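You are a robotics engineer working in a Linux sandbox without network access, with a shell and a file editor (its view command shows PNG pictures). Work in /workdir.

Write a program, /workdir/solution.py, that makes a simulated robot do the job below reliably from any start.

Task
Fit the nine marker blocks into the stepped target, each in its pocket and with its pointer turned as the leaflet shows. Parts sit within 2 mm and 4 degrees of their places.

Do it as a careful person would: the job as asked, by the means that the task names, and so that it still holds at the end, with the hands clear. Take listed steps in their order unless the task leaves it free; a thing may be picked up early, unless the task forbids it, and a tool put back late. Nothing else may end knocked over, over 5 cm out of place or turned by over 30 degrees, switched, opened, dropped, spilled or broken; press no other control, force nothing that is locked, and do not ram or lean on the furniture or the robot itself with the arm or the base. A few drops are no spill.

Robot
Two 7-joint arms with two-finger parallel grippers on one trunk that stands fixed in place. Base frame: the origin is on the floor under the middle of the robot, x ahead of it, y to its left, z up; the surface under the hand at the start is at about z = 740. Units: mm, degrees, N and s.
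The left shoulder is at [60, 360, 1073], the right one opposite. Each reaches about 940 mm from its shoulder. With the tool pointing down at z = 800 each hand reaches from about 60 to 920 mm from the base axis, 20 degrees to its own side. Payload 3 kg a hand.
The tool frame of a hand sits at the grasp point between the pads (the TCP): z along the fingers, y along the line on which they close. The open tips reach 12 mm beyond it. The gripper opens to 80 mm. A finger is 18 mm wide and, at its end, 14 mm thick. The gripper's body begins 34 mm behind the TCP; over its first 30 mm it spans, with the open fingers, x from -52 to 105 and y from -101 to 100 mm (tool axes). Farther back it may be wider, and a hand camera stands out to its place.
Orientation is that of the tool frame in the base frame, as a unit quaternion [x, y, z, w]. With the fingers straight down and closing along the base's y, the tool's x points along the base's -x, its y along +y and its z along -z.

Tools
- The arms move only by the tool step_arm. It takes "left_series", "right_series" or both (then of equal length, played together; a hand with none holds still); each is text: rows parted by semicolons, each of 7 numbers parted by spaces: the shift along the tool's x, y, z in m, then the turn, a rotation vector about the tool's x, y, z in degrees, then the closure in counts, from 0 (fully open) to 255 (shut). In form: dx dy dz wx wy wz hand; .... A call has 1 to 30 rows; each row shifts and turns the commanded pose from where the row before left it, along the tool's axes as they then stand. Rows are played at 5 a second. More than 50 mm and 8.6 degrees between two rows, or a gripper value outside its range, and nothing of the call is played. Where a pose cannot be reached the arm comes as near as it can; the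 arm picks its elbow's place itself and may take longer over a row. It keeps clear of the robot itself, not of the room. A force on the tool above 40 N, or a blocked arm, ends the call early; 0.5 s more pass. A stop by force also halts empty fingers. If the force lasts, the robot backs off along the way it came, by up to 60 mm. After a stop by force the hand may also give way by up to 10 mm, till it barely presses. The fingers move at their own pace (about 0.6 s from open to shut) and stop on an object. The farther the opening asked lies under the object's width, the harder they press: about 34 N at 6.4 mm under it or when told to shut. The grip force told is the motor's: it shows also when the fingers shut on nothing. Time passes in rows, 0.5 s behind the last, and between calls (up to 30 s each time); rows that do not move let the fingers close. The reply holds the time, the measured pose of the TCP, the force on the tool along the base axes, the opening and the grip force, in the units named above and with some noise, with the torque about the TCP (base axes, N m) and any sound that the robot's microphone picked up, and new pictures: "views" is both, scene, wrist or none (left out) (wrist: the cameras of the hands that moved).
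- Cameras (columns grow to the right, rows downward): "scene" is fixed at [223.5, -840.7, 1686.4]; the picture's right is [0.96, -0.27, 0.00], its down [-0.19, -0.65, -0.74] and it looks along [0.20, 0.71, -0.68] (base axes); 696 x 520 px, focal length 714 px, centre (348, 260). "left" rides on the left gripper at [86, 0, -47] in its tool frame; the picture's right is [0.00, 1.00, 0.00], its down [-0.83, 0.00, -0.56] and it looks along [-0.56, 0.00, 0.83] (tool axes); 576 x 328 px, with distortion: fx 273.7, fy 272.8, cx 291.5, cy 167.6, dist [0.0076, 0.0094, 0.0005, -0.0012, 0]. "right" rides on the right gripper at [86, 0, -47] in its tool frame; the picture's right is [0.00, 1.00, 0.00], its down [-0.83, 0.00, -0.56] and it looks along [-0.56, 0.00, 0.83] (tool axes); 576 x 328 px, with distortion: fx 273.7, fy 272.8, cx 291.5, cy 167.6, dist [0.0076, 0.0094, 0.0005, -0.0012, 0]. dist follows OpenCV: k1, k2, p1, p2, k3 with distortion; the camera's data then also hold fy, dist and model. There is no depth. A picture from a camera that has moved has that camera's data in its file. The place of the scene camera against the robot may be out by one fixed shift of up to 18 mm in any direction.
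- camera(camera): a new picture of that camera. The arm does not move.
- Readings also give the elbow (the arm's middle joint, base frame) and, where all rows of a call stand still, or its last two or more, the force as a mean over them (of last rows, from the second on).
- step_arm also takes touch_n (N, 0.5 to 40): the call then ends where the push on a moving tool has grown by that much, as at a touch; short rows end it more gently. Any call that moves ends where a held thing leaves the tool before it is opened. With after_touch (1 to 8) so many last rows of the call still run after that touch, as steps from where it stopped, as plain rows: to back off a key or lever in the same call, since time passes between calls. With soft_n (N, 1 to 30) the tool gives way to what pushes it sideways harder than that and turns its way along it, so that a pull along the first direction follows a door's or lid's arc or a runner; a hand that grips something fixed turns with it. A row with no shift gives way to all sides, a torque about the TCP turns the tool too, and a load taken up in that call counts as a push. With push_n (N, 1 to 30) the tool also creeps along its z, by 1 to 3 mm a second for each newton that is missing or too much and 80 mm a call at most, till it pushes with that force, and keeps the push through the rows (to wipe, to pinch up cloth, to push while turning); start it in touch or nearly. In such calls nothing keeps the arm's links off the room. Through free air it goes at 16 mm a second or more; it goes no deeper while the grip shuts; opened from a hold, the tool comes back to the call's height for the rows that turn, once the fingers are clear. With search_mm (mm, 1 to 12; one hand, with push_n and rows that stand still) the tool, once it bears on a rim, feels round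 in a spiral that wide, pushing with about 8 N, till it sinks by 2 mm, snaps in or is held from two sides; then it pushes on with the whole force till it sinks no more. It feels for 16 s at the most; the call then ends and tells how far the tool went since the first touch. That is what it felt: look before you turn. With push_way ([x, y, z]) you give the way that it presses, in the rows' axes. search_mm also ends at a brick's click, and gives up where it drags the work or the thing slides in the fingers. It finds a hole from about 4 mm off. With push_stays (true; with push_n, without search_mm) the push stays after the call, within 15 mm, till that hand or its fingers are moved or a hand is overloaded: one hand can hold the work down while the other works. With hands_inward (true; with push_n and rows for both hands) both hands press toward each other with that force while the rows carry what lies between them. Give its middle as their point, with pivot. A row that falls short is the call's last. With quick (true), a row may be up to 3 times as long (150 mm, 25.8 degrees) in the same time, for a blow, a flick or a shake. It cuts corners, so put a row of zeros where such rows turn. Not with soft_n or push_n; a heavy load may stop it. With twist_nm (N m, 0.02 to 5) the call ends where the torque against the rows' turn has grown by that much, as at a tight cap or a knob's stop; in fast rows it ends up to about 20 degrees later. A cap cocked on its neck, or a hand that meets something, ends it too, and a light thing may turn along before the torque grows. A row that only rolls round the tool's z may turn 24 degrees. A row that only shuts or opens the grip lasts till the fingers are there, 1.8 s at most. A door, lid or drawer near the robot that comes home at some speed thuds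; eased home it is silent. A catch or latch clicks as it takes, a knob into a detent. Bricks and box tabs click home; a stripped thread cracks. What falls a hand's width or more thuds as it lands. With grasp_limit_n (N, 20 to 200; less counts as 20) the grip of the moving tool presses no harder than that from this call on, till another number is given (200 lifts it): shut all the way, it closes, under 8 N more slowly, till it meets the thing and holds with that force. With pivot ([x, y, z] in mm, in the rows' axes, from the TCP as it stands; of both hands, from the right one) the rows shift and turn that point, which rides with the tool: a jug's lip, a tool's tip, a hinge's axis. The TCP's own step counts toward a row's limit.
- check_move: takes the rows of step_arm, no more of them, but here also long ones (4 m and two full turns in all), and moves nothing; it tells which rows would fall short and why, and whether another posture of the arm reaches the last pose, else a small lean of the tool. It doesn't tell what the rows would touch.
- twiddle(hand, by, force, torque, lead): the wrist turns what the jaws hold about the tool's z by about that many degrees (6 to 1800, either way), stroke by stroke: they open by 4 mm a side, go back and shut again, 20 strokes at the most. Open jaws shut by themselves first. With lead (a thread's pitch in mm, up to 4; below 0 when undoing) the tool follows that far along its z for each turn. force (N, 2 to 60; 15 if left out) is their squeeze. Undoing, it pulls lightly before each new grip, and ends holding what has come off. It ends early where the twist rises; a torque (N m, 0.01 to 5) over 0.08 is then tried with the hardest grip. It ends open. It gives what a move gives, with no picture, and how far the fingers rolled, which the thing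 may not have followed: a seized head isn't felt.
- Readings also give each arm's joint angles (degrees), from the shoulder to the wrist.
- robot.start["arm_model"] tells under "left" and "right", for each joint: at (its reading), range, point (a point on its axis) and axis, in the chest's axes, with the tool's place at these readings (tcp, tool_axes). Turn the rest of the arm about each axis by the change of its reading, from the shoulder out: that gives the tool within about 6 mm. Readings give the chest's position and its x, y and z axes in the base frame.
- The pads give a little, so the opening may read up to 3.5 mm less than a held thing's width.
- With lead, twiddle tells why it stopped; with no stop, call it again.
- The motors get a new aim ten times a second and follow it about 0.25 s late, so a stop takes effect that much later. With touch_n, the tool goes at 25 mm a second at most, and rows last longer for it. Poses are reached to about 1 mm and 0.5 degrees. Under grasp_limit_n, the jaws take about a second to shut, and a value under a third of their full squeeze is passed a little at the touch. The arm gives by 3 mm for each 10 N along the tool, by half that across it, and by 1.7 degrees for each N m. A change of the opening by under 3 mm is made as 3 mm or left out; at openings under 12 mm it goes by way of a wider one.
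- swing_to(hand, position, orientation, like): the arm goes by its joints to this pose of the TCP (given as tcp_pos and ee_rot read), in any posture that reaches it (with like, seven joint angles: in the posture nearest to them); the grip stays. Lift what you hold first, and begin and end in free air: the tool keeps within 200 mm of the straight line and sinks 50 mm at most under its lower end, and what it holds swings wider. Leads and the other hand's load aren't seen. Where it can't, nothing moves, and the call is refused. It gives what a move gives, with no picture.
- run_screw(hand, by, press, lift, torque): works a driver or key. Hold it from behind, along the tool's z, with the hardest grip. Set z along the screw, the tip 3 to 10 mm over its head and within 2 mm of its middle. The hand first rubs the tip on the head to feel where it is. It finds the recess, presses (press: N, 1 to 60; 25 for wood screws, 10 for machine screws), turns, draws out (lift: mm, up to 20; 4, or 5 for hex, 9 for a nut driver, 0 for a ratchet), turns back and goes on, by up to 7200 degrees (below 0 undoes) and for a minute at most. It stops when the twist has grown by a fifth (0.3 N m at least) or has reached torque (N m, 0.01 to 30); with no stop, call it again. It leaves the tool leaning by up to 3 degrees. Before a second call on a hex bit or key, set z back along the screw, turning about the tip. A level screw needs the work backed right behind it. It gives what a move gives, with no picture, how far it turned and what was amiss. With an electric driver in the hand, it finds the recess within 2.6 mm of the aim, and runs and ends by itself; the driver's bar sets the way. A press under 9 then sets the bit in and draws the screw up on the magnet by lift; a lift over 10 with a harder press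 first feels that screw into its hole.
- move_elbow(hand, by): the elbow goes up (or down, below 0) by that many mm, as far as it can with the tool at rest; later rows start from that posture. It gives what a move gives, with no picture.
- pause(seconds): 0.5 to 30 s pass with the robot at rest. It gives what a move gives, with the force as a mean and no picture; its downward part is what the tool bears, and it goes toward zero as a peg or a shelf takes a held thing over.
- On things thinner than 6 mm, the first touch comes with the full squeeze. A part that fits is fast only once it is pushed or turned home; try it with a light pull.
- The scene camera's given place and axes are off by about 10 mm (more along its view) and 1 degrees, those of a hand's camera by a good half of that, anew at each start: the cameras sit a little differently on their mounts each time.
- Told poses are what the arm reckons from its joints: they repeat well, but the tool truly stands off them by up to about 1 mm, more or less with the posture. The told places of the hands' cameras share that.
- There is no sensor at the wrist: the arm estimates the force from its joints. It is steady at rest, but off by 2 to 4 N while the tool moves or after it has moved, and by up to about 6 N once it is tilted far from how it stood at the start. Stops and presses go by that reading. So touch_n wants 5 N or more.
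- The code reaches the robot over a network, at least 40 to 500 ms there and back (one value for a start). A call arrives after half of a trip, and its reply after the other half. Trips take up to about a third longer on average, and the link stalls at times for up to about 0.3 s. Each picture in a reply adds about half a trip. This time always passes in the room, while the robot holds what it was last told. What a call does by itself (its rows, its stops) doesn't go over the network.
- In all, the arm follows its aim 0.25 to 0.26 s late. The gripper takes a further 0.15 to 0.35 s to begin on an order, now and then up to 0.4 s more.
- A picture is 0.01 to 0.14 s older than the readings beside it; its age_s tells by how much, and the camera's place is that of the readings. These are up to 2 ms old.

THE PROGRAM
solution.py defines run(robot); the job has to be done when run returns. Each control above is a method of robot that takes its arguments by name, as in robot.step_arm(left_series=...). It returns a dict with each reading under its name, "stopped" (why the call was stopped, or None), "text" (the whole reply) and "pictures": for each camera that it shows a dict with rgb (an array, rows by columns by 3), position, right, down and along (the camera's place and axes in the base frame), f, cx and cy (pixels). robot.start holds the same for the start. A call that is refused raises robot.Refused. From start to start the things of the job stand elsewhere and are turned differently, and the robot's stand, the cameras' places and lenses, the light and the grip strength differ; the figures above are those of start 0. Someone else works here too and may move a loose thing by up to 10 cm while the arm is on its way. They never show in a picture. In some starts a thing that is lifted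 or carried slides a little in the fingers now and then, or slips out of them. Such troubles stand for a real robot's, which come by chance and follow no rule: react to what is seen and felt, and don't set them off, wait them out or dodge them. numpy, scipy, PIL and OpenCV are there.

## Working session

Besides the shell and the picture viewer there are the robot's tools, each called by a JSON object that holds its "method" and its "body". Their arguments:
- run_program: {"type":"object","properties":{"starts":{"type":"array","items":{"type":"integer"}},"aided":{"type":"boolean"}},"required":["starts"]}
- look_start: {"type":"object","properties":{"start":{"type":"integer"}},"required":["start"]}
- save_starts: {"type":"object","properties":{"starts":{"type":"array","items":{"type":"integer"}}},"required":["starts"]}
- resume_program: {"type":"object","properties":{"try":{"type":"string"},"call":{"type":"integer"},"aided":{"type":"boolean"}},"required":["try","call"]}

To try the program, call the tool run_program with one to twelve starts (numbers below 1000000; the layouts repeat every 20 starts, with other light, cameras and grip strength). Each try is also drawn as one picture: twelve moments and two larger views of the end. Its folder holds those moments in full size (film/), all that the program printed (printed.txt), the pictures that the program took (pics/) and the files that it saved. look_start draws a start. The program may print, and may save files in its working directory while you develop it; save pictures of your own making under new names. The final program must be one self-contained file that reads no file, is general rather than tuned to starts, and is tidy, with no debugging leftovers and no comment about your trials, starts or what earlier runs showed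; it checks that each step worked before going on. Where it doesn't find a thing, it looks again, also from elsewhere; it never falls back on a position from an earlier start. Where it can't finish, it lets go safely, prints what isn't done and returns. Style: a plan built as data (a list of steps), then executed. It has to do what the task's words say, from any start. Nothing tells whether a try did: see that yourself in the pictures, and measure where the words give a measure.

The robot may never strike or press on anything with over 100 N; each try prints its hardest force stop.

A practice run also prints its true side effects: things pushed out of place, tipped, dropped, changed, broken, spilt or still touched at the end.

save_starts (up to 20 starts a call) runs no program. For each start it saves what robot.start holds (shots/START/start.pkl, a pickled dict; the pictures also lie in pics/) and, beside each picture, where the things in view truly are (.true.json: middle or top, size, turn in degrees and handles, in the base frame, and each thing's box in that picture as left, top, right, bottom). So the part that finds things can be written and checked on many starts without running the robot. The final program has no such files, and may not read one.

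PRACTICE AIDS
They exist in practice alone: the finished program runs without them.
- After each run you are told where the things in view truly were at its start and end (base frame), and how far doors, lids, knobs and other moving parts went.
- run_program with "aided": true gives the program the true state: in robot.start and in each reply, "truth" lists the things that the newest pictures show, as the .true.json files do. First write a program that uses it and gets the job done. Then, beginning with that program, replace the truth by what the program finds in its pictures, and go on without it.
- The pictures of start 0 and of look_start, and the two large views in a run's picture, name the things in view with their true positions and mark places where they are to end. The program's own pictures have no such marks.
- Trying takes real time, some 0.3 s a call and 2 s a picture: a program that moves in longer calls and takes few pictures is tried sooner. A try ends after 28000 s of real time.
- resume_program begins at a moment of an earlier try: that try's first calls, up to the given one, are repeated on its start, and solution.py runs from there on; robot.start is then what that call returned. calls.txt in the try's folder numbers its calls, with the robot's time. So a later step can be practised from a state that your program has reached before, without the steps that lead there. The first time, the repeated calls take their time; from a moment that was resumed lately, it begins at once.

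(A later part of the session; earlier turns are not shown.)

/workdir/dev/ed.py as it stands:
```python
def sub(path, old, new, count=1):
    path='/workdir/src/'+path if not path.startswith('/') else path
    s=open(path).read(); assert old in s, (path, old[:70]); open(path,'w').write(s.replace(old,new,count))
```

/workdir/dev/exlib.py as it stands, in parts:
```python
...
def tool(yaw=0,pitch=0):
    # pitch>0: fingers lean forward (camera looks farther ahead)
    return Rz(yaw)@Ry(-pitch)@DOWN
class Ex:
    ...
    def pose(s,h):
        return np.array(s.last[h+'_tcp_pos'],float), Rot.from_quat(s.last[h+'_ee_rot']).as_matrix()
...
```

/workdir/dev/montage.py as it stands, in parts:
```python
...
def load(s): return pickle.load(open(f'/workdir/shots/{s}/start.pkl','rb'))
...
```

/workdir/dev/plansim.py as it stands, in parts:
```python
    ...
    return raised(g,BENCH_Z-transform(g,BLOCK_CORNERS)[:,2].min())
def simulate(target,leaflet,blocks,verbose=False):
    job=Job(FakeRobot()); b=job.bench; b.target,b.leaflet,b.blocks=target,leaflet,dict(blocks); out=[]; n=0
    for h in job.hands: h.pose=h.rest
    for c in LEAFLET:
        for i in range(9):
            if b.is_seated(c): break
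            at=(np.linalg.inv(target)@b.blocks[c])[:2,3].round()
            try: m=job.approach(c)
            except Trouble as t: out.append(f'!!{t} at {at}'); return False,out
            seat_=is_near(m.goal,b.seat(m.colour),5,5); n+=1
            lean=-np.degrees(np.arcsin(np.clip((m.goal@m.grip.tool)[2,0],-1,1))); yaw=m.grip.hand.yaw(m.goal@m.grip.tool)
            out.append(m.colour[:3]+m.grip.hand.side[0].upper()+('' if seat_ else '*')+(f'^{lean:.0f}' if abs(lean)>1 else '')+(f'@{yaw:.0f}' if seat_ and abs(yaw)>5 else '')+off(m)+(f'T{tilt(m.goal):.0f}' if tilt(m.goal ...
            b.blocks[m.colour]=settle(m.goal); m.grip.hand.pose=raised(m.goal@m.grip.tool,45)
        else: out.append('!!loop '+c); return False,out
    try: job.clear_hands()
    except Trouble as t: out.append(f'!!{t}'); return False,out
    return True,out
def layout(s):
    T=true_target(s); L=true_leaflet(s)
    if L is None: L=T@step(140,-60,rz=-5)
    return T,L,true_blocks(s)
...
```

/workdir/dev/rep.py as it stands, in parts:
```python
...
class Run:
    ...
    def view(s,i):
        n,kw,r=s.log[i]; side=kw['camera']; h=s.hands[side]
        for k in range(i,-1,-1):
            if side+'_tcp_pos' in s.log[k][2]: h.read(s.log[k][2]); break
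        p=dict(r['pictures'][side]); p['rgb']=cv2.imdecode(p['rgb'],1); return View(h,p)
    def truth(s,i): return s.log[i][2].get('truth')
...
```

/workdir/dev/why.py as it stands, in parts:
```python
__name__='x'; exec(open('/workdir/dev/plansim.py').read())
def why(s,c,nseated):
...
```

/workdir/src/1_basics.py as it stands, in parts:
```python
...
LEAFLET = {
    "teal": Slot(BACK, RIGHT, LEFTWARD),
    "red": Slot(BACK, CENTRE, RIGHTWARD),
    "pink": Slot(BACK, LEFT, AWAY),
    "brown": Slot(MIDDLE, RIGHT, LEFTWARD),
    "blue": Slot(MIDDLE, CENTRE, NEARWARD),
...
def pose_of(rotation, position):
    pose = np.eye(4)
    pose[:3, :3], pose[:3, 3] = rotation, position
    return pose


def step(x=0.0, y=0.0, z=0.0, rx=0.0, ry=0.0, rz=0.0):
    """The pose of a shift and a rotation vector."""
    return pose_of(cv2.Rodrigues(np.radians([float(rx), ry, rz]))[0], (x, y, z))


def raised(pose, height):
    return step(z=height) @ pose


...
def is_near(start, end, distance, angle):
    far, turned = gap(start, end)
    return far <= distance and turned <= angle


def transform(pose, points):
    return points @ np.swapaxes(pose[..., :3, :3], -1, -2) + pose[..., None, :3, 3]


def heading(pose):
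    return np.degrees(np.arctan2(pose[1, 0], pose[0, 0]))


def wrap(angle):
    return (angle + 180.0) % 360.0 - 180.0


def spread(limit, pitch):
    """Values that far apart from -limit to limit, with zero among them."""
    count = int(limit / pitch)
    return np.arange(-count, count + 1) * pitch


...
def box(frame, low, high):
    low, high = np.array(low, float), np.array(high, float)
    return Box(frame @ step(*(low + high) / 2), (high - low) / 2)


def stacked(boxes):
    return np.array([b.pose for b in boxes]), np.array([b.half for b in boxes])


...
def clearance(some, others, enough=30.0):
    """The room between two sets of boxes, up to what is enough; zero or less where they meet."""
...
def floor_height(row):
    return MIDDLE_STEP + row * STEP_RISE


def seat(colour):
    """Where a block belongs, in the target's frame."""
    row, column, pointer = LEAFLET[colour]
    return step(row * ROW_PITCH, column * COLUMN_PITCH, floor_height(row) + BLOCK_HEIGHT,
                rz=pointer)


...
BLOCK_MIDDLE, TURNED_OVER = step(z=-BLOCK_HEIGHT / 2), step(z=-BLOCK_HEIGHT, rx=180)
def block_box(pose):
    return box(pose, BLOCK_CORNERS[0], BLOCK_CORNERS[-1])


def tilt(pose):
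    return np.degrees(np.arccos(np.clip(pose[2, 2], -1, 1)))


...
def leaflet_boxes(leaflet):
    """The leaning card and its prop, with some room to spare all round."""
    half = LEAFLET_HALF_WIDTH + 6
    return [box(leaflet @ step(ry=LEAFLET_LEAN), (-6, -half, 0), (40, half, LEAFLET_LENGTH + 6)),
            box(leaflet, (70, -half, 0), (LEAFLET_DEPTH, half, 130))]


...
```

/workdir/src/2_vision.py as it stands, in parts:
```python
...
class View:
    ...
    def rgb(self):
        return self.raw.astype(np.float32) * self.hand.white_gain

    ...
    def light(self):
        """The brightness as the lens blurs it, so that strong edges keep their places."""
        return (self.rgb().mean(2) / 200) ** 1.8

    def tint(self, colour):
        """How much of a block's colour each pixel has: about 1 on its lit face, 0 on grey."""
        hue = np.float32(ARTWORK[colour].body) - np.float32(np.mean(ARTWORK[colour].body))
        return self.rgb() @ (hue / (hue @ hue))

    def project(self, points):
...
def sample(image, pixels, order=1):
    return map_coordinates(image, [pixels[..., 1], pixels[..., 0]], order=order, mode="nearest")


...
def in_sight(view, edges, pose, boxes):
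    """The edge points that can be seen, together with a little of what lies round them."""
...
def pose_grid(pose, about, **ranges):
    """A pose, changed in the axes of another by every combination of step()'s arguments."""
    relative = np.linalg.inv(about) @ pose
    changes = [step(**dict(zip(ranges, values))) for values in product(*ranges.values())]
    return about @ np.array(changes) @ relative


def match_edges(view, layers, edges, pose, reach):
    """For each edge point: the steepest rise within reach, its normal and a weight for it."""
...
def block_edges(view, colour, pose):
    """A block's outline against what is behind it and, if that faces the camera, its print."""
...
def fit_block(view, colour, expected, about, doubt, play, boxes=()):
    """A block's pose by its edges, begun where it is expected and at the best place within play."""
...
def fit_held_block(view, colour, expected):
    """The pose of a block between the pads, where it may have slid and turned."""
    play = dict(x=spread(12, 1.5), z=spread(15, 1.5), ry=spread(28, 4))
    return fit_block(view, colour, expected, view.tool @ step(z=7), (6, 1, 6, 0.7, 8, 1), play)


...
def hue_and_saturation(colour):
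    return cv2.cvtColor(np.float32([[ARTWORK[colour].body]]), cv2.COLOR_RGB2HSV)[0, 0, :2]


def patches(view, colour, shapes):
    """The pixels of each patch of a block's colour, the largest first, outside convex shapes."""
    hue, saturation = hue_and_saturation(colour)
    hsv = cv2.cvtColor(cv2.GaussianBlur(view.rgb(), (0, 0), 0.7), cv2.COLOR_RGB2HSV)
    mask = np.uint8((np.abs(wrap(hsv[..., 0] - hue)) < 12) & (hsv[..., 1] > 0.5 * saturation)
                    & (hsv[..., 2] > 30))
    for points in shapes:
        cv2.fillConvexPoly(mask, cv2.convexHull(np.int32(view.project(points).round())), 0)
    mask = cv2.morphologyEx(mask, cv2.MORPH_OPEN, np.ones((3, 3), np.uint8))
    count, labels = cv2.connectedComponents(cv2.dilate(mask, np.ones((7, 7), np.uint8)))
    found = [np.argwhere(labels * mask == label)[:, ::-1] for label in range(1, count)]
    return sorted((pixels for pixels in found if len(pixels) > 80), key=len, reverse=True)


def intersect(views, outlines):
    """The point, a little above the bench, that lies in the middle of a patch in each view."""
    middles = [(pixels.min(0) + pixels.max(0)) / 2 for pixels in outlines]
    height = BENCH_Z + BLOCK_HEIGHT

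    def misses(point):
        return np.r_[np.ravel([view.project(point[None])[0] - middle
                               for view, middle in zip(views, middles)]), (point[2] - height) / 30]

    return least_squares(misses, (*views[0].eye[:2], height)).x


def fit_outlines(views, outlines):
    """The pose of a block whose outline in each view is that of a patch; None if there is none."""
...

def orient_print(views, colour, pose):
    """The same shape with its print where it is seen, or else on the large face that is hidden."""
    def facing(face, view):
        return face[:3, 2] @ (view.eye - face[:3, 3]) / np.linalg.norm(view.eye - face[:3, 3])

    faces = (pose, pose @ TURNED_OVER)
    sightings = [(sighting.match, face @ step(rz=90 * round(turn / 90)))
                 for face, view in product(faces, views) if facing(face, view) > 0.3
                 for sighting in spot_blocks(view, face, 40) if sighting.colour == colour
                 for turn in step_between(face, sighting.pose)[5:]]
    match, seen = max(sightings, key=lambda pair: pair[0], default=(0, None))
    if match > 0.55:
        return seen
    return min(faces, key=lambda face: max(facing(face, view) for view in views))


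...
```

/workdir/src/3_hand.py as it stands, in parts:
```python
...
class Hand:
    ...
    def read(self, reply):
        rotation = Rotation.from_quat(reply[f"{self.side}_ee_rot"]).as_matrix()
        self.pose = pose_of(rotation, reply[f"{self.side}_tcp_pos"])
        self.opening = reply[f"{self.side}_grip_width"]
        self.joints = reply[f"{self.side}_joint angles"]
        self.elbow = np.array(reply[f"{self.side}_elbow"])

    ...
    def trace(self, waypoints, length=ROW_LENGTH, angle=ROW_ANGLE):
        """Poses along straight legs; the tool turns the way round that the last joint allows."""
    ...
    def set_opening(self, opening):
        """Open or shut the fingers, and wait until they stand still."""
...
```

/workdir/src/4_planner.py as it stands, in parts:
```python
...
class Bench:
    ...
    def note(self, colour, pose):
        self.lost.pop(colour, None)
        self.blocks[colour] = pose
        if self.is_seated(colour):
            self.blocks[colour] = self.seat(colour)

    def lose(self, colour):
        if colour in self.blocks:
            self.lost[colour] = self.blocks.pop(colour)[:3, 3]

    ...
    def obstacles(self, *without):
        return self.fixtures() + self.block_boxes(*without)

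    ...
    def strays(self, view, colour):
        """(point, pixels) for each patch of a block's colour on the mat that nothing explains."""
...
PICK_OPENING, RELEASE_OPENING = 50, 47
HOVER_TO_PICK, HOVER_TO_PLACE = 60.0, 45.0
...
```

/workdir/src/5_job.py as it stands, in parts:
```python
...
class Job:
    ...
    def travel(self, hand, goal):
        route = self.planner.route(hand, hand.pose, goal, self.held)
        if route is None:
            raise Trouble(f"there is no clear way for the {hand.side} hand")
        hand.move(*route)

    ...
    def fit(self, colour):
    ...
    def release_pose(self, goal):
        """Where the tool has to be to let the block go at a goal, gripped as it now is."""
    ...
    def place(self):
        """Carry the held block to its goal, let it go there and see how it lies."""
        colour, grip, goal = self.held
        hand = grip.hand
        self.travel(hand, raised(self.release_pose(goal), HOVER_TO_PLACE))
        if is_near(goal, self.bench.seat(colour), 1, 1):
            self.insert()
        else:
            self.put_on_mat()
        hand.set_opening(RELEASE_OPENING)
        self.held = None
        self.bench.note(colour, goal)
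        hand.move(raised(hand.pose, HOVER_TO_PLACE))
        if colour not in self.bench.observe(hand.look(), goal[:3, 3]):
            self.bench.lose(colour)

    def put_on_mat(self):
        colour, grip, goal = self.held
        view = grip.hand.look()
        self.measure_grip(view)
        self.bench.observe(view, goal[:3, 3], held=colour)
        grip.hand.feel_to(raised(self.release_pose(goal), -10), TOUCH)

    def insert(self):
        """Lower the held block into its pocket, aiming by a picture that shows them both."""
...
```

View /workdir/view/a.png

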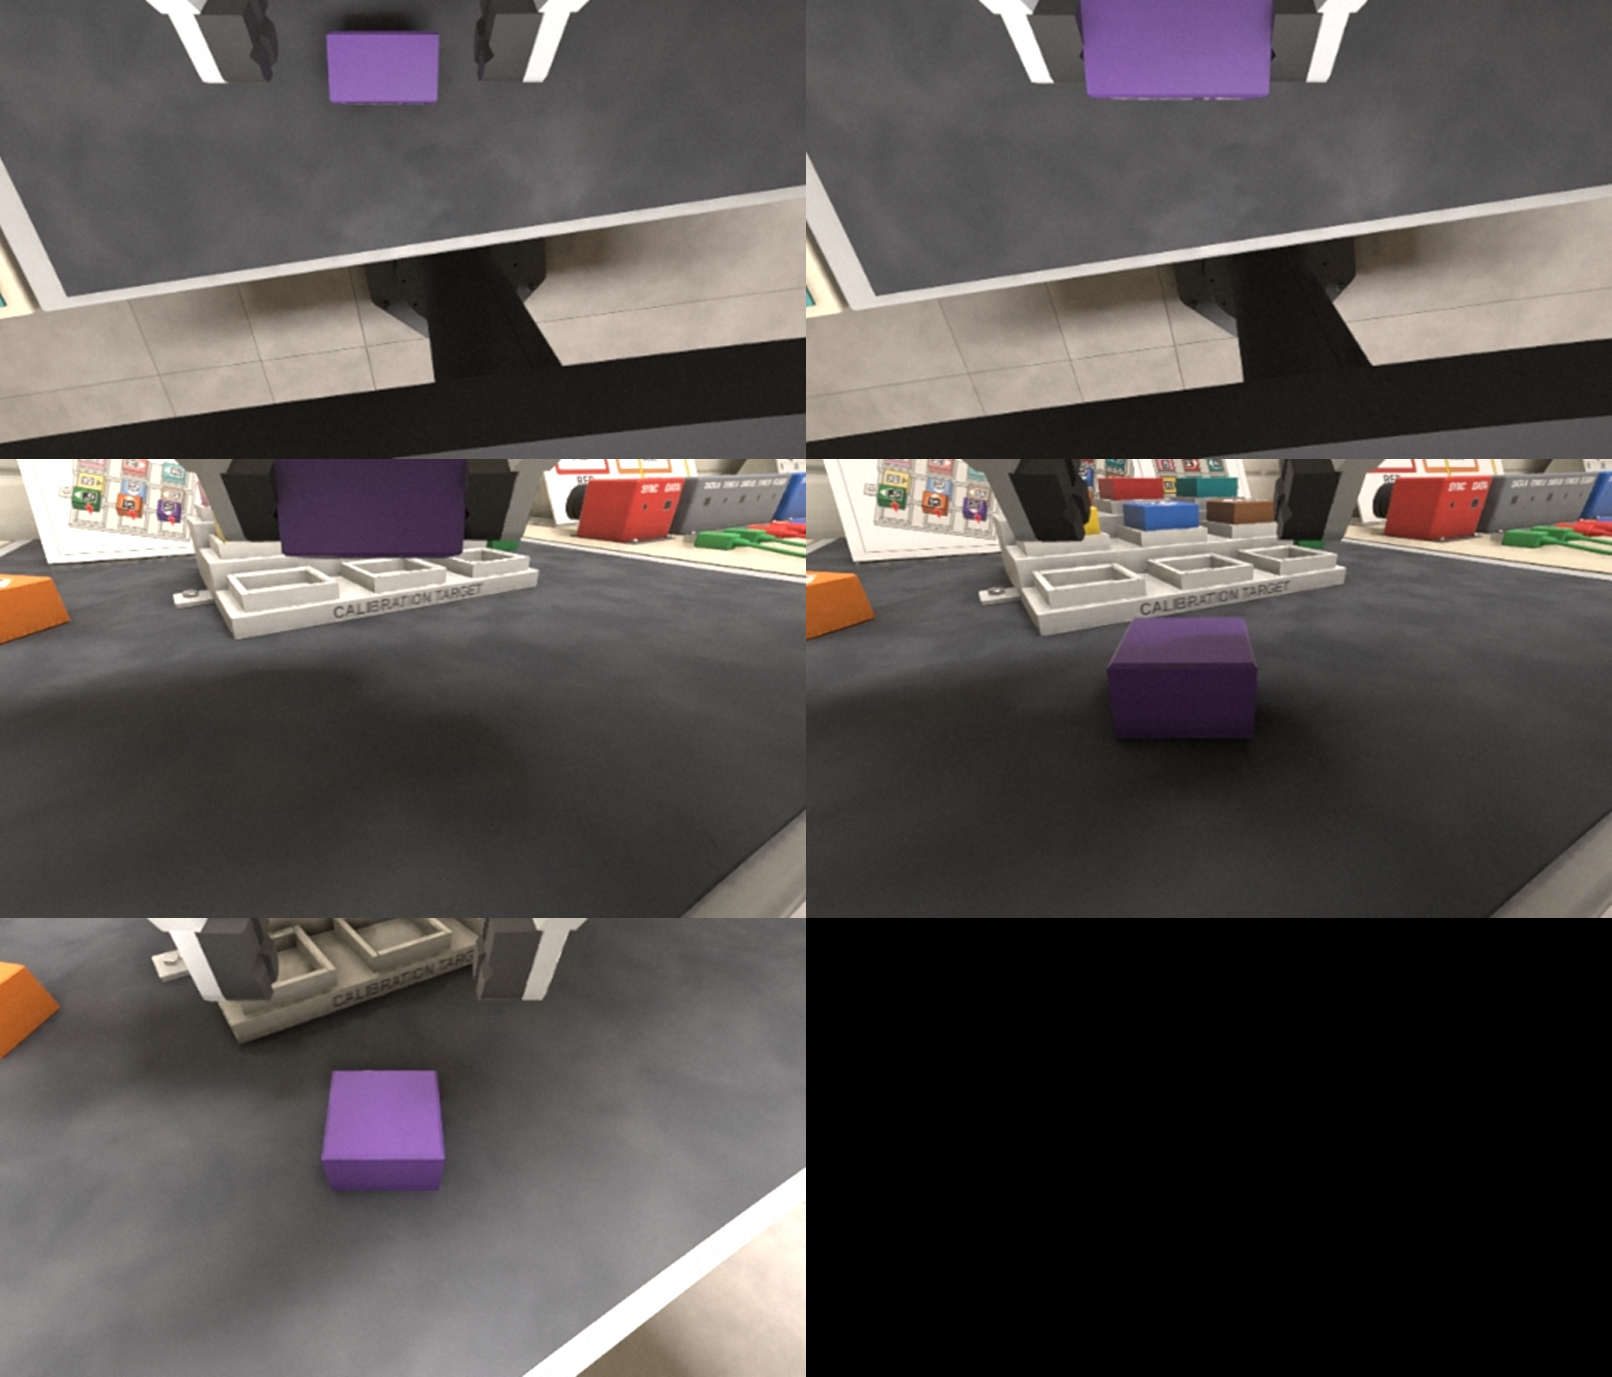

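View /workdir/view/b.png

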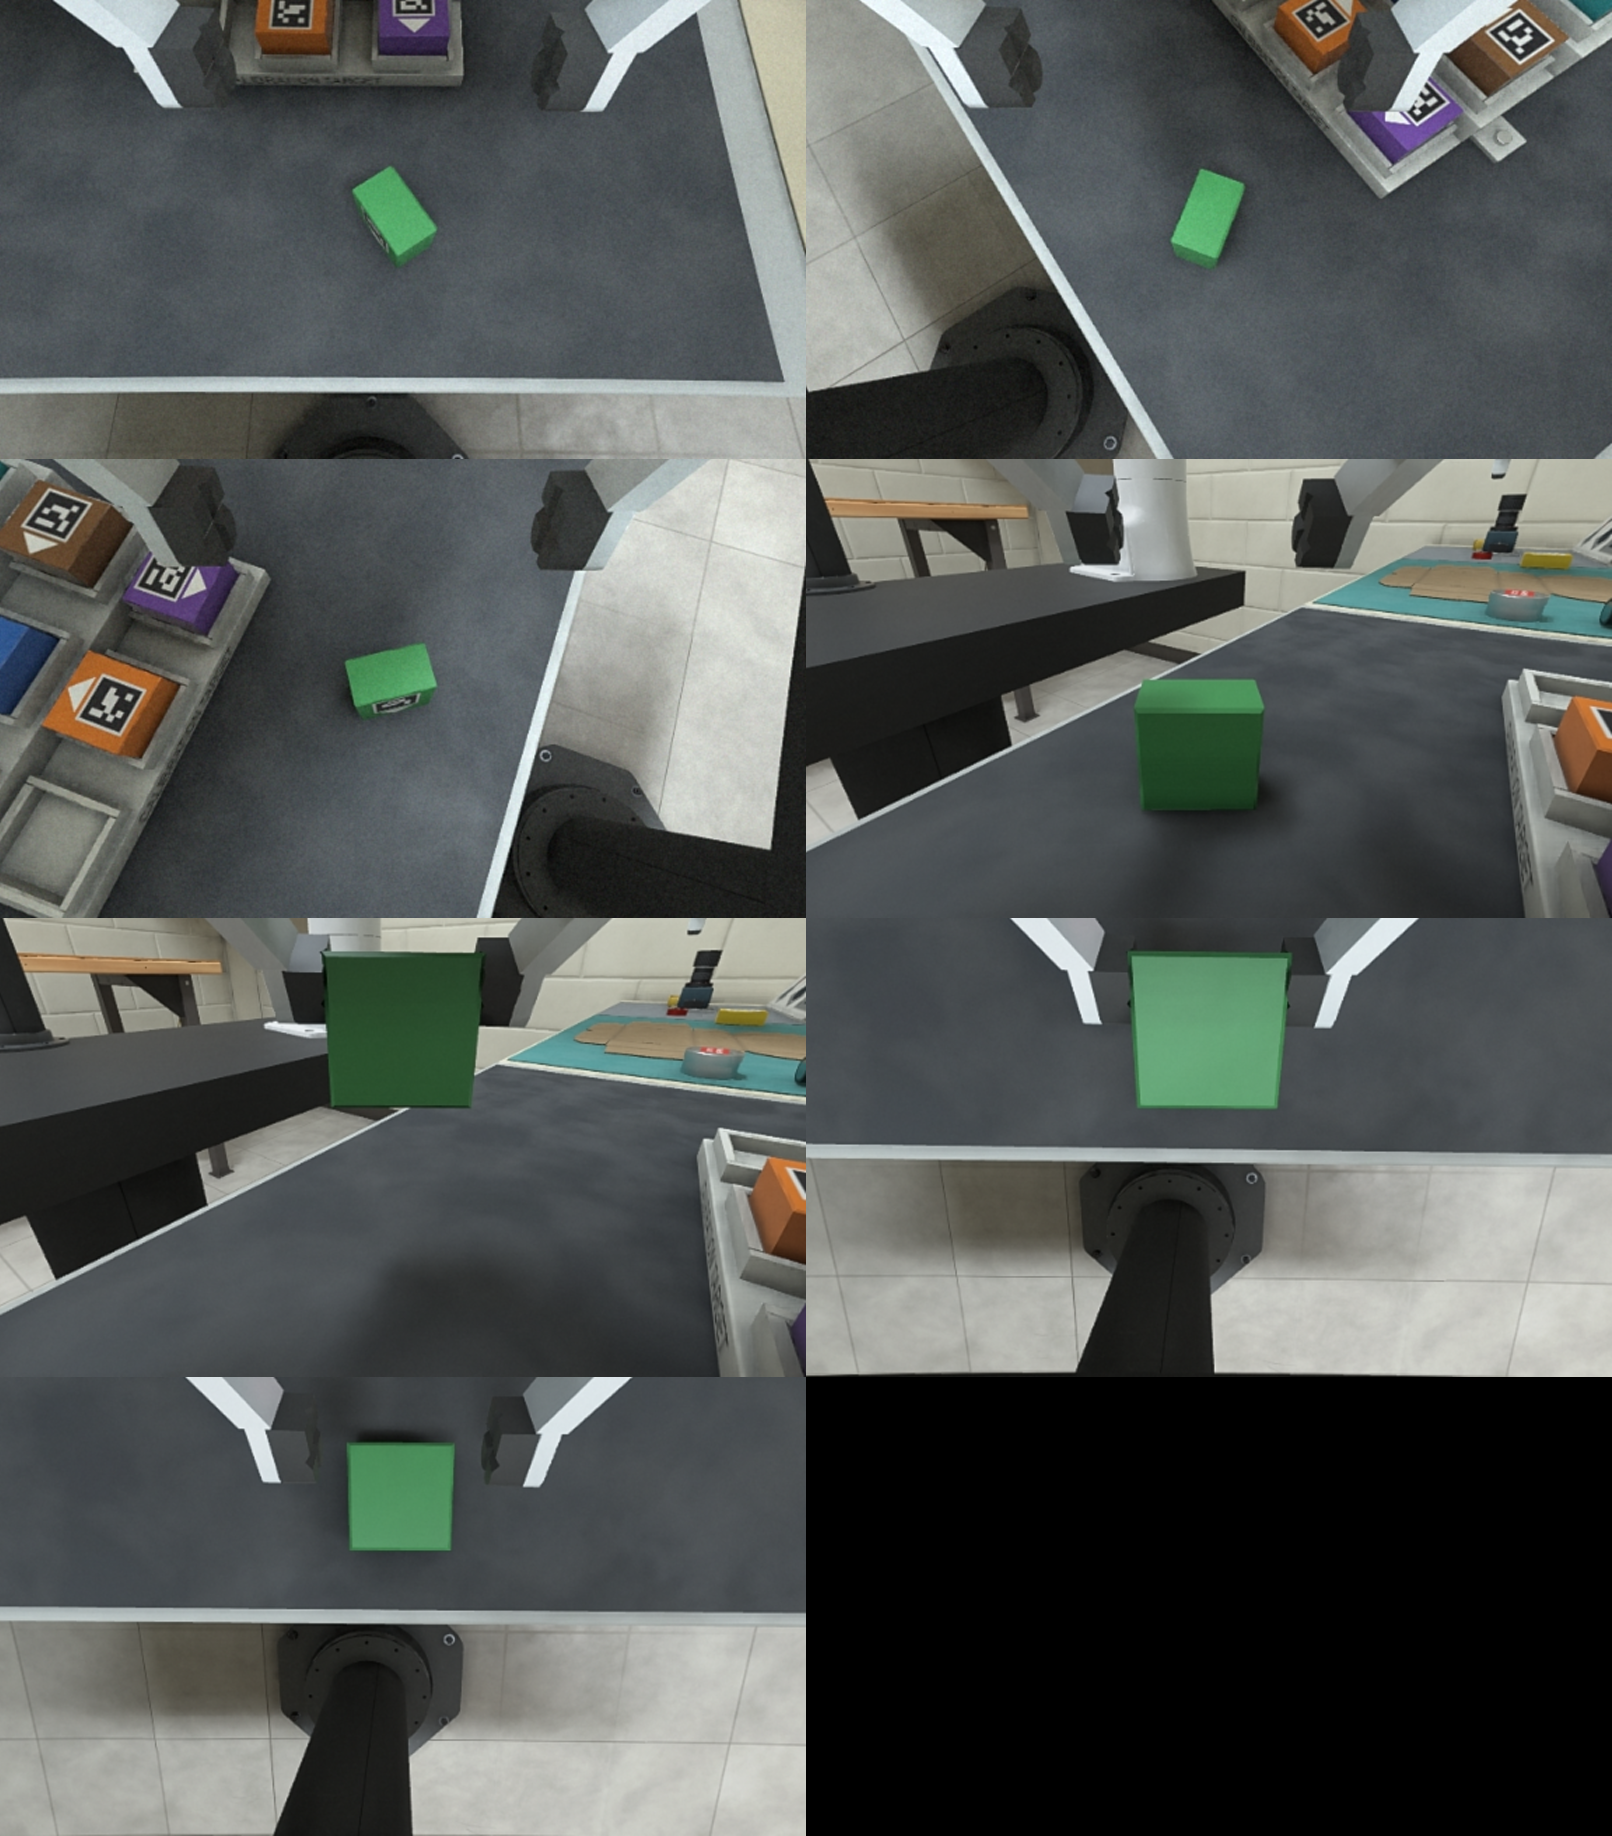

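```bash
cd /workdir && ls runs; cat > /tmp/a.py <<'E'
exec(open('/workdir/dev/rep.py').read())
import collections
def tb(t,c):
    return step(t['centre'][0],t['centre'][1],t['centre'][2]+12,rz=t['yaw']+90)
def layer_support(view,colour,pose,boxes):
    e=in_sight(view,block_edges(view,colour,pose),pose,boxes)
    layers=[cv2.GaussianBlur(l,(0,0),.6) for l in (view.light(),view.tint(colour))]
    ppm=view.focal[0]/np.linalg.norm(view.eye-pose[:3,3])
    f,n,w=match_edges(view,layers,e,pose,np.clip(.7*ppm,1.5,7))
    ok=(w>.2)&(np.abs(((view.project(transform(pose,e.at))-f)*n).sum(1))<.8)
    return ok[e.layer==0].mean() if (e.layer==0).any() else np.nan,(e.layer==0).sum(),ok[e.layer==1].mean() if (e.layer==1).any() else np.nan,(e.layer==1).sum()
for name in ('012_start2','009_start15'):
    R=Run(name)
    for m in re.finditer(r'^ *(\d+) +\d+ +held (\w+) .*? (\d\.\d\d)/(\d+)',R.trace,re.M):
        i=int(m[1])-1; c=m[2]
        if R.log[i][0]!='camera': continue
        v=R.view(i); T=[t for t in R.truth(i) if t['name']=='marker block' and np.linalg.norm(np.array(t['centre'])-v.tool[:3,3])<30 and t['tilt']<3]
        if not T: continue
        out=[]
        for k in range(4):
            f=fit_held_block(v,c,tb(T[0],c)@step(rz=90*k)); s=layer_support(v,c,f.pose,[])
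            out.append('%.2f(p%.2f/%d o%.2f/%d)'%(f.support,*s))
        print(i,c,*out)
E
python /tmp/a.py 2>&1 | awk 'NR%2==1' | head -30
```

```text
002_start1
003_start0
004_start0
005_start0
005_start1
005_start2
005_start3
005_start4
005_start5
005_start6
005_start7
005_start8
005_start9
006_start10
006_start11
006_start12
006_start13
006_start14
006_start15
006_start16
006_start17
006_start18
006_start19
007_start1
008_start3
009_start0
009_start1
009_start13
009_start15
009_start2
009_start5
010_start13
010_start5
011_start10
011_start7
012_start2
012_start7
48 teal 1.00(p1.00/60 o1.00/62) 0.54(p0.07/60 o1.00/61) 0.62(p0.23/60 o1.00/62) 0.51(p0.02/60 o1.00/61)
89 red 1.00(p1.00/60 o1.00/60) 0.50(p0.00/60 o1.00/60) 0.62(p0.23/60 o1.00/60) 0.52(p0.03/60 o1.00/60)
124 red 1.00(p1.00/60 o1.00/62) 0.51(p0.00/60 o1.00/62) 0.61(p0.22/60 o1.00/62) 0.52(p0.02/60 o1.00/62)
141 pink 1.00(p1.00/64 o1.00/60) 0.50(p0.03/64 o1.00/60) 0.56(p0.16/64 o1.00/60) 0.49(p0.02/64 o1.00/60)
184 brown 0.96(p1.00/60 o0.88/43) 0.39(p0.02/60 o0.86/49) 0.50(p0.20/60 o0.91/43) 0.42(p0.18/60 o0.76/46)
200 blue 1.00(p1.00/58 o1.00/62) 0.52(p0.00/58 o1.00/62) 0.62(p0.21/58 o1.00/62) 0.51(p0.00/58 o1.00/62)
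218 yellow 0.98(p1.00/62 o0.97/60) 0.48(p0.00/62 o0.97/60) 0.59(p0.21/62 o0.97/60) 0.49(p0.03/62 o0.97/60)
278 yellow 1.00(p1.00/62 o1.00/42) 0.42(p0.03/62 o0.70/60) 0.52(p0.23/62 o1.00/42) 0.45(p0.18/62 o0.84/44)
337 purple 1.00(p1.00/66 o1.00/62) 0.50(p0.03/66 o1.00/62) 0.63(p0.26/66 o1.00/62) 0.52(p0.06/66 o1.00/62)
355 orange 1.00(p1.00/58 o1.00/60) 0.51(p0.00/58 o1.00/60) 0.64(p0.26/58 o1.00/60) 0.51(p0.00/58 o1.00/60)
378 orange 1.00(p1.00/58 o1.00/61) 0.53(p0.03/58 o1.00/61) 0.61(p0.19/58 o1.00/61) 0.55(p0.10/58 o0.98/61)
395 orange 1.00(p1.00/58 o1.00/60) 0.53(p0.28/58 o0.76/59) 0.63(p0.24/58 o1.00/60) 0.54(p0.31/58 o0.76/59)
412 green 1.00(pnan/0 o1.00/60) 1.00(pnan/0 o1.00/60) 1.00(pnan/0 o1.00/60) 1.00(pnan/0 o1.00/60)
522 green 1.00(p1.00/56 o1.00/43) 0.50(p0.05/56 o1.00/43) 0.51(p0.14/56 o1.00/42) 0.47(p0.12/56 o0.91/44)
45 teal 1.00(p1.00/60 o1.00/61) 0.52(p0.03/60 o1.00/60) 0.59(p0.17/60 o1.00/61) 0.53(p0.05/60 o1.00/60)
65 pink 1.00(pnan/0 o1.00/55) 1.00(pnan/0 o1.00/55) 1.00(pnan/0 o1.00/55) 1.00(pnan/0 o1.00/55)
81 red 1.00(p1.00/60 o1.00/60) 0.51(p0.02/60 o0.98/60) 0.61(p0.22/60 o1.00/60) 0.50(p0.02/60 o0.98/60)
100 pink 0.97(p1.00/64 o0.94/62) 0.48(p0.02/64 o0.95/62) 0.54(p0.16/64 o0.94/62) 0.46(p0.02/64 o0.94/62)
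117 brown 0.99(p1.00/60 o0.98/62) 0.50(p0.00/60 o1.00/62) 0.59(p0.18/60 o1.00/62) 0.52(p0.03/60 o0.98/62)
134 blue 0.98(p1.00/58 o0.97/62) 0.51(p0.02/58 o0.97/62) 0.59(p0.17/58 o0.97/62) 0.51(p0.03/58 o0.95/62)
151 yellow 1.00(p1.00/62 o1.00/60) 0.49(p0.00/62 o1.00/60) 0.61(p0.23/62 o1.00/60) 0.50(p0.02/62 o1.00/60)
167 purple 0.91(p1.00/66 o0.84/62) 0.46(p0.08/66 o0.85/62) 0.57(p0.36/66 o0.84/62) 0.49(p0.14/66 o0.89/61)
196 orange 1.00(p1.00/58 o1.00/62) 0.55(p0.09/58 o1.00/62) 0.68(p0.33/58 o1.00/62) 0.55(p0.09/58 o1.00/62)
214 green 1.00(p1.00/56 o1.00/62) 0.54(p0.05/56 o0.98/62) 0.59(p0.14/56 o1.00/62) 0.55(p0.05/56 o1.00/62)
```

```bash
cd /workdir && cat dev/ed.py && cat > /tmp/e.py <<'E'
import sys; sys.path.insert(0,'/workdir/dev')
from ed import sub
s=open('/workdir/src/2_vision.py').read()
a=s.index('def patches(view'); b=s.index('def intersect(')
s=s[:a]+'''def colour_mask(view, colour):
    """1 at the pixels that have a block's colour, in light or shade, and 0 elsewhere."""
    hue, saturation = hue_and_saturation(colour)
    hsv = cv2.cvtColor(cv2.GaussianBlur(view.rgb(), (0, 0), 0.7), cv2.COLOR_RGB2HSV)
    return np.uint8((np.abs(wrap(hsv[..., 0] - hue)) < 12) & (hsv[..., 1] > 0.5 * saturation)
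                    & (hsv[..., 2] > 30))


def patches(view, colour, shapes):
    """The pixels of each patch of a block's colour, the largest first, outside convex shapes."""
    mask = colour_mask(view, colour)
    for points in shapes:
        cv2.fillConvexPoly(mask, cv2.convexHull(np.int32(view.project(points).round())), 0)
    mask = cv2.morphologyEx(mask, cv2.MORPH_OPEN, np.ones((3, 3), np.uint8))
    count, labels = cv2.connectedComponents(cv2.dilate(mask, np.ones((7, 7), np.uint8)))
    found = [np.argwhere(labels * mask == label)[:, ::-1] for label in range(1, count)]
    return sorted((pixels for pixels in found if len(pixels) > 80), key=len, reverse=True)


'''+s[b:]
a=s.index('def orient_print(')
s=s[:a]+'''def print_evidence(view, colour, face):
    """Above zero if a large face shows a marker in its middle, below if it shows plain colour."""
    ray = view.eye - face[:3, 3]
    middle = np.array(list(product(spread(6, 2), spread(6, 2), [0])))
    plain = sample(np.float32(colour_mask(view, colour)), view.project(transform(face, middle)))
    return max(0, face[:3, 2] @ ray / np.linalg.norm(ray) - 0.05) * (0.7 - plain.mean())


def fit_fallen_block(views, colour, shape, boxes):
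    """A block's pose from the rough one of its shape, made exact where its print is in view."""
    face = max((shape, shape @ TURNED_OVER),
               key=lambda face: sum(print_evidence(view, colour, face) for view in views))
    play = dict(x=spread(4, 2), y=spread(4, 2), rx=spread(8, 4), ry=spread(8, 4))
    fits = [fit_block(view, colour, pose, pose, (3, 3, 3, 8, 8, 5), play, boxes)
            for view in views for pose in pose_grid(face, face, rz=(0, 90, 180, 270))]
    best = max(fits, key=lambda fit: (fit.points > 80) * fit.support)
    return best.pose if best.support > 0.7 and best.points > 80 else face
'''
open('/workdir/src/2_vision.py','w').write(s)
E
python /tmp/e.py; cat > dev/t14.py <<'E'
"""fit_fallen_block on all recorded examinations"""
exec(open('/workdir/dev/rep.py').read())
for name in sys.argv[1:]:
    R=Run(name); lines=R.trace.split('\n'); seen=set()
    for k,l in enumerate(lines):
        m=re.match(r' *(\d+) +\d+ EXAMINE (\w+) \[(.*?)\] \[(.*?)\] (.*)',l)
        if not m or 'outlines' not in lines[k-1]: continue
        n=int(re.search(r'outlines (\d)',lines[k-1])[1]); c=m[2]; pt=np.array(m[3].split(),float)
        key=(c,tuple((pt/8).round()))
        if key in seen: continue
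        seen.add(key)
        cams=[i for i in R.cams() if i<int(m[1])][-n:]; views=[R.view(i) for i in cams]
        b=Bench(); b.target,b.leaflet=R.target,R.leaflet
        for o in list(LEAFLET)[:list(LEAFLET).index(c)]: b.note(o,b.seat(o))
        try: outl=[[px for p,px in b.strays(v,c) if np.linalg.norm(p-pt)<70][0] for v in views]
        except IndexError: print(name,m[1],'skip'); continue
        sh=fit_outlines(views,outl)
        if sh is None: print(name,m[1],'none'); continue
        t0=time.time(); p=fit_fallen_block(views,c,sh,b.obstacles())
        ev=[sum(print_evidence(v,c,f) for v in views) for f in (p,p@TURNED_OVER)]
        T=min((t for t in R.truth(cams[-1]) if t['name']=='marker block'),key=lambda t:np.linalg.norm(np.array(t['centre'])-(p@BLOCK_MIDDLE)[:3,3]))
        print(name,m[1],c,'mid',(p@BLOCK_MIDDLE)[:3,3].round(1),'n',p[:3,2].round(2),'yaw %.0f tilt %.0f'%(wrap(heading(p)-90),tilt(p)),'ev',np.round(ev,2),'| true',T['centre'],T['yaw'],T['tilt'],'%.1fs'%(time.time()-t0))
E
python dev/t14.py 011_start10 011_start7 012_start2 012_start7
```

```text
def sub(path, old, new, count=1):
    path='/workdir/src/'+path if not path.startswith('/') else path
    s=open(path).read(); assert old in s, (path, old[:70]); open(path,'w').write(s.replace(old,new,count))
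011_start10 68 teal mid [571.1 -65.2 795. ] n [-0.03 -0.    1.  ] yaw 1 tilt 2 ev [1.92 0.  ] | true [570.0, -65.0, 796.0] 0.0 0 1.7s
011_start10 100 red mid [570.3   5.2 796.1] n [-0.03  0.01  1.  ] yaw 180 tilt 2 ev [1.92 0.  ] | true [570.0, 5.0, 796.0] -180.0 0 1.8s
011_start10 147 brown mid [514.2 -60.9 789.9] n [ 0.23 -0.29  0.93] yaw -6 tilt 21 ev [1.7 0. ] | true [514.0, -61.0, 789.0] -2.0 21 1.7s
011_start10 214 yellow mid [456.2 -15.1 773.4] n [-0.    0.01  1.  ] yaw 151 tilt 0 ev [1.92 0.  ] | true [456.0, -15.0, 773.0] 150.0 0 1.7s
011_start10 261 purple mid [335.9  10.8 749.5] n [ 0.07 -0.02 -1.  ] yaw -43 tilt 176 ev [ 0.   -0.84] | true [335.0, 11.0, 752.0] -134.0 180 1.4s
011_start10 292 purple mid [328.3   6.3 758.8] n [ 1.   -0.01  0.02] yaw -0 tilt 89 ev [ 0.03 -0.03] | true [327.0, 6.0, 760.0] -90.0 90 1.5s
011_start10 353 orange mid [530.5 278.3 752.3] n [-0.    0.05  1.  ] yaw 158 tilt 3 ev [1.92 0.  ] | true [530.0, 278.0, 752.0] 158.0 4 1.8s
011_start10 397 green mid [444.7  65.2 772.6] n [-0.01 -0.01  1.  ] yaw -18 tilt 1 ev [1.93 0.  ] | true [444.0, 65.0, 773.0] -18.0 0 1.8s
011_start7 67 teal mid [620.7 -64.3 794.4] n [-0.04  0.    1.  ] yaw -0 tilt 2 ev [1.92 0.  ] | true [620.0, -64.0, 796.0] 0.0 0 1.8s
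011_start7 98 red mid [ 472.1 -124.7  761.1] n [ 0.23  0.97 -0.01] yaw 77 tilt 90 ev [ 0.05 -0.04] | true [473.0, -125.0, 760.0] -147.0 90 1.3s
011_start7 120 red mid [ 471.7 -107.   761.8] n [ 0.27  0.49 -0.83] yaw -30 tilt 146 ev [ 0.  -0.7] | true [472.0, -107.0, 761.0] 60.0 145 1.4s
012_start2 64 teal mid [670.  -69.  803.5] n [0.16 0.25 0.96] yaw -6 tilt 17 ev [1.76 0.  ] | true [670.0, -69.0, 803.0] -7.0 17 1.6s
012_start2 113 red mid [600.3 -15.4 788.5] n [-0. -0.  1.] yaw -72 tilt 0 ev [1.89 0.  ] | true [600.0, -15.0, 789.0] -71.0 0 1.7s
012_start2 175 brown mid [612.1 -55.3 787.8] n [-0.01 -0.01  1.  ] yaw -1 tilt 1 ev [1.92 0.  ] | true [611.0, -55.0, 789.0] 0.0 0 1.6s
012_start2 235 yellow mid [463.4 -58.8 750.1] n [ 0.01 -0.01 -1.  ] yaw -28 tilt 179 ev [ 0.   -0.83] | true [462.0, -59.0, 752.0] 63.0 180 1.3s
012_start2 311 purple mid [508.2 -33.4 757.1] n [0.96 0.29 0.03] yaw 61 tilt 88 ev [ 0.   -0.05] | true [507.0, -33.0, 760.0] 108.0 90 1.4s
012_start2 444 green mid [434.3 -54.5 760. ] n [-0.56  0.83  0.02] yaw -56 tilt 89 ev [0.15 0.  ] | true [434.0, -55.0, 760.0] 34.0 90 1.5s
012_start2 474 green mid [403.5 -62.9 750.5] n [ 0.02  0.01 -1.  ] yaw 180 tilt 179 ev [ 0.   -0.83] | true [403.0, -63.0, 752.0] -90.0 180 1.5s
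012_start7 64 teal mid [619.5 -63.8 795. ] n [-0.03 -0.01  1.  ] yaw 0 tilt 2 ev [1.92 0.  ] | true [620.0, -64.0, 796.0] 0.0 0 1.8s
012_start7 100 red mid [620.    5.  795.5] n [-0.03  0.01  1.  ] yaw 180 tilt 2 ev [1.92 0.  ] | true [619.0, 5.0, 796.0] -180.0 0 1.7s
012_start7 150 brown mid [558.4 -57.3 788.8] n [ 0. -0.  1.] yaw 3 tilt 0 ev [1.89 0.  ] | true [559.0, -57.0, 789.0] 3.0 0 1.6s
012_start7 249 purple mid [385.2  76.1 760.9] n [-0.99  0.16  0.02] yaw -9 tilt 89 ev [0.1 0. ] | true [387.0, 76.0, 760.0] 1.0 90 1.4s
012_start7 291 purple mid [357.6   5.4 749. ] n [ 0.04  0.01 -1.  ] yaw -97 tilt 178 ev [ 0.   -0.83] | true [358.0, 6.0, 752.0] -7.0 180 1.5s
012_start7 317 purple mid [385.1  -7.  750. ] n [ 0.07 -0.01 -1.  ] yaw 157 tilt 176 ev [ 0.   -0.83] | true [385.0, -6.0, 752.0] -23.0 180 1.4s
012_start7 440 green mid [513.2  65.5 772.4] n [-0.02 -0.    1.  ] yaw -3 tilt 1 ev [1.93 0.  ] | true [513.0, 66.0, 773.0] -2.0 0 1.7s
012_start7 579 green mid [513.4  65.4 772.5] n [-0.01 -0.01  1.  ] yaw -3 tilt 1 ev [1.9 0. ] | true [513.0, 66.0, 773.0] -2.0 0 1.7s
```

```bash
cd /workdir && python - <<'E'
import sys; sys.path.insert(0,'/workdir/dev')
from ed import sub
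sub('5_job.py','''        self.travel(hand, raised(self.release_pose(goal), HOVER_TO_PLACE))
        if is_near(goal, self.bench.seat(colour), 1, 1):
            self.insert()
        else:
            self.put_on_mat()
        hand.set_opening(RELEASE_OPENING)
        self.held = None
        self.bench.note(colour, goal)
''','''        self.travel(hand, raised(self.release_pose(goal), HOVER_TO_PLACE))
        to_pocket = is_near(goal, self.bench.seat(colour), 1, 1)
        if to_pocket:
            self.insert()
        else:
            self.put_on_mat()
        hand.set_opening(RELEASE_OPENING)
        self.held = None
        self.bench.note(colour, goal)
        if not to_pocket:
            self.bench.lose(colour)
''')
E
cat > dev/drops_gen.py <<'E'
"""Quasi-static resting poses of a block dropped on the target among seated ones -> dev/drops.pkl"""
exec(open('/workdir/dev/rep.py').read())
rng=np.random.default_rng(0)
def solid(k):
    B=[box(step(),(-500,-500,-50),(500,500,0))]
    for row in (-1,0,1):
        fl=step(row*56,0,floor_height(row)); B.append(box(fl,(-28,-97,-floor_height(row)),(28,97,0)))
        for col,t in product((-1,0,1),(0,90,180,270)): B.append(box(fl@step(y=col*70,rz=t),(20.6,-24.6,0),(24.6,24.6,8.5)))
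    return stacked(B+[block_box(seat(c)) for c in list(LEAFLET)[:k]])
H=np.array([20,20,12.])
def rest_z(R,xy,S):
    """for many rotations/positions: the height at which the block, coming from above, first touches"""
    P,h=S; near=(np.abs(P[:,:2,3]-xy.mean(0))<np.abs(P[:,:2,:3])@h[:,:,None][...,0].T[:,0]*0+ (np.abs(P[:,:2,:3])@h[:,:,None])[...,0]+45).all(1); P,h=P[near],h[near]
    A=P[:,:3,:3].swapaxes(1,2); E=R.swapaxes(1,2); n,m=len(R),len(P)
    ax=np.concatenate([np.broadcast_to(A[None],(n,m,3,3)),np.broadcast_to(E[:,None],(n,m,3,3)),np.cross(A[None,:,:,None],E[:,None,None]).reshape(n,m,9,3)],2)
    r=np.einsum('nmak,k->nma',np.abs(np.einsum('nmad,nkd->nmak',ax,E)),H)+np.einsum('nmak,mk->nma',np.abs(np.einsum('nmad,mkd->nmak',ax,A)),h)+1e-9
    d=np.einsum('nmad,nmd->nma',ax,np.c_[xy,np.zeros(n)][:,None]-P[None,:,:3,3]); az=np.where(np.abs(ax[...,2])<1e-9,1e-12,ax[...,2])
    a,b=(-r-d)/az,(r-d)/az; lo,hi=np.minimum(a,b).max(2),np.maximum(a,b).min(2)
    return np.where(hi>lo,hi,-1).max(1)
out=[]
for n in range(int(sys.argv[1])):
    k=int(rng.integers(0,9)); c=list(LEAFLET)[k]; S=solid(k); kind=rng.integers(3)
    xy=seat(c)[:2,3]+rng.normal(0,(12,35,50)[kind],2)
    R=Rotation.random(random_state=rng).as_matrix() if rng.random()<.4 else (seat(c)@step(rz=rng.normal(0,30))@step(0,0,0,*rng.normal(0,15,2)))[:3,:3]
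    z=rest_z(R[None],xy[None],S)[0]; mu=rng.choice([.05,.25,.4])
    for it in range(260):
        s=1.2*.985**it if it>60 else 1.2
        dx=rng.normal(0,.5*s,(40,2)); dr=rng.normal(0,1.5*s,(40,3)); Rn=Rotation.from_rotvec(dr,degrees=True).as_matrix()@R
        zz=rest_z(Rn,xy+dx,S); e=zz+mu*(.5*np.linalg.norm(dx,axis=1)+.2*np.abs(dr[:,2])); j=e.argmin()
        if e[j]<z: R,xy,z=Rn[j],xy+dx[j],zz[j]
    out.append((k,pose_of(R,(*xy,z))@np.linalg.inv(BLOCK_MIDDLE)))
pickle.dump(out,open('/workdir/dev/drops.pkl','wb'))
print(np.histogram([tilt(p) for k,p in out],[0,5,15,30,45,60,80,100,120,150,175,181])[0])
E
time python dev/drops_gen.py 300
cat > dev/dropsim.py <<'E'
__name__='x'; exec(open('/workdir/dev/plansim.py').read())
D=pickle.load(open('/workdir/dev/drops.pkl','rb')); ids=[int(a) for a in sys.argv[1:] if a.isdigit()] or range(len(D)); bad=[]
if 'even' in sys.argv: ids=ids[::2]
if 'odd' in sys.argv: ids=ids[1::2]
for n in ids:
    k,p=D[n]; s=n%20; T,L,B=layout(s); names=list(LEAFLET); c=names[k]
    for o in names[:k]: B[o]=T@seat(o)
    B[c]=T@p
    if clearance([block_box(B[c])],[block_box(B[o]) for o in B if o!=c]+leaflet_boxes(L))<-1: continue
    t0=time.time(); ok,out=simulate(T,L,B,until=c)
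    if not ok: bad.append(n)
    if not ok or 'v' in sys.argv: print(n,'lay',s,c,'mid',((p@BLOCK_MIDDLE)[:3,3]-(seat(c)@BLOCK_MIDDLE)[:3,3]).round(),'yaw %.0f tilt %.0f'%(heading(p),tilt(p)),'n',p[:3,2].round(1),' '.join(out)[:110],'%.0fs'%(time.time()-t0),flush=True)
print('bad',len(bad),'of',len(ids),*bad)
E
python - <<'E'
import sys; sys.path.insert(0,'/workdir/dev')
from ed import sub
sub('/workdir/dev/plansim.py','def simulate(target,leaflet,blocks,verbose=False):','def simulate(target,leaflet,blocks,until=None):')
sub('/workdir/dev/plansim.py',"        else: out.append('!!loop '+c); return False,out\n","        else: out.append('!!loop '+c); return False,out\n        if c==until: break\n")
E
export OMP_NUM_THREADS=1; (python dev/dropsim.py even > /tmp/even.txt 2>&1 &) ; time python dev/dropsim.py odd > /tmp/odd.txt 2>&1; sleep 20; cat /tmp/even.txt /tmp/odd.txt | cut -c1-190
```

```text
[150  21  27  11   5   4  40   0   4  15  23]
0 lay 0 orange mid [-5. 28.  8.] yaw 90 tilt 19 n [-0.   0.3  0.9] !!there is no way to move the orange block at [-61.  32.] 3s
14 lay 14 orange mid [ -7. -24.   9.] yaw 10 tilt 0 n [0. 0. 1.] !!there is no way to move the orange block at [-63. -24.] 2s
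76 lay 16 pink mid [ 58. -38. -44.] yaw 25 tilt 0 n [ 0. -0.  1.] !!there is no way to move the pink block at [114.  32.] 2s
132 lay 12 yellow mid [  2. -16.   9.] yaw 100 tilt 180 n [-0.  0. -1.] !!there is no way to move the yellow block at [ 2. 54.] 3s
138 lay 18 brown mid [105. -14. -20.] yaw 7 tilt 90 n [1. 0. 0.] !!there is no way to move the brown block at [117. -84.] 1s
166 lay 6 blue mid [  2. -22.   9.] yaw -87 tilt 0 n [ 0. -0.  1.] !!there is no way to move the blue block at [  2. -22.] 2s
182 lay 2 red mid [ 55. -41. -36.] yaw -78 tilt 90 n [1.  0.2 0. ] !!there is no way to move the red block at [122. -39.] 1s
190 lay 10 yellow mid [  2. -11.   9.] yaw -82 tilt 0 n [-0.  0.  1.] !!there is no way to move the yellow block at [ 2. 59.] 2s
230 lay 10 teal mid [  7. -58. -44.] yaw 170 tilt 180 n [-0. -0. -1.] !!there is no way to move the teal block at [  63. -128.] 3s
246 lay 6 orange mid [-8.  2. 13.] yaw 3 tilt 91 n [ 0.1 -1.  -0. ] !!there is no way to move the orange block at [-63. -10.] 1s
248 lay 8 blue mid [  3. -21.   9.] yaw -170 tilt 0 n [-0. -0.  1.] !!there is no way to move the blue block at [  3. -21.] 2s
262 lay 2 purple mid [-0.  5.  8.] yaw -2 tilt 90 n [-0. -1.  0.] !!there is no way to move the purple block at [-56. -77.] 1s
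284 lay 4 pink mid [ 45. -39. -36.] yaw -77 tilt 90 n [ 1.   0.2 -0. ] !!there is no way to move the pink block at [112.  34.] 1s
bad 13 of 150 0 14 76 132 138 166 182 190 230 246 248 262 284
29 lay 9 yellow mid [  7. -28.   8.] yaw 90 tilt 163 n [-0.   0.3 -1. ] !!there is no way to move the yellow block at [ 7. 45.] 2s
45 lay 5 blue mid [ 2. -4. 15.] yaw -16 tilt 55 n [-0.2 -0.8  0.6] !!there is no way to move the blue block at [  0. -13.] 1s
65 lay 5 pink mid [ 57.  23. -44.] yaw -15 tilt 0 n [ 0. -0.  1.] !!there is no way to move the pink block at [113.  93.] 1s
79 lay 19 orange mid [  3. -11.   9.] yaw 15 tilt 0 n [0. 0. 1.] !!there is no way to move the orange block at [-53. -11.] 2s
131 lay 11 brown mid [103. 140. -20.] yaw 24 tilt 90 n [ 1.  -0.2  0. ] !!there is no way to move the brown block at [115.  68.] 1s
153 lay 13 blue mid [ 75. -31.  35.] yaw -179 tilt 36 n [ 0.  -0.6  0.8] !!there is no way to move the blue block at [ 76. -38.] 2s
165 lay 5 brown mid [102.  -5. -20.] yaw -53 tilt 90 n [ 1.  -0.1 -0. ] !!there is no way to move the brown block at [114. -76.] 1s
167 lay 7 orange mid [0. 1. 4.] yaw 0 tilt 13 n [ 0.  -0.2  1. ] !!there is no way to move the orange block at [-56.  -2.] 2s
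241 lay 1 purple mid [65. 37. 43.] yaw -37 tilt 63 n [0.7 0.6 0.5] !!there is no way to move the purple block at [ 17. -26.] 1s
283 lay 3 purple mid [ 62. -61.  -4.] yaw -114 tilt 90 n [-0.9  0.4 -0. ] !!there is no way to move the purple block at [  -5. -126.] 1s
bad 10 of 150 29 45 65 79 131 153 165 167 241 283
real	2m59.942s
user	2m55.016s
sys	0m2.511s

real	1m26.684s
user	1m23.775s
sys	0m0.414s
```

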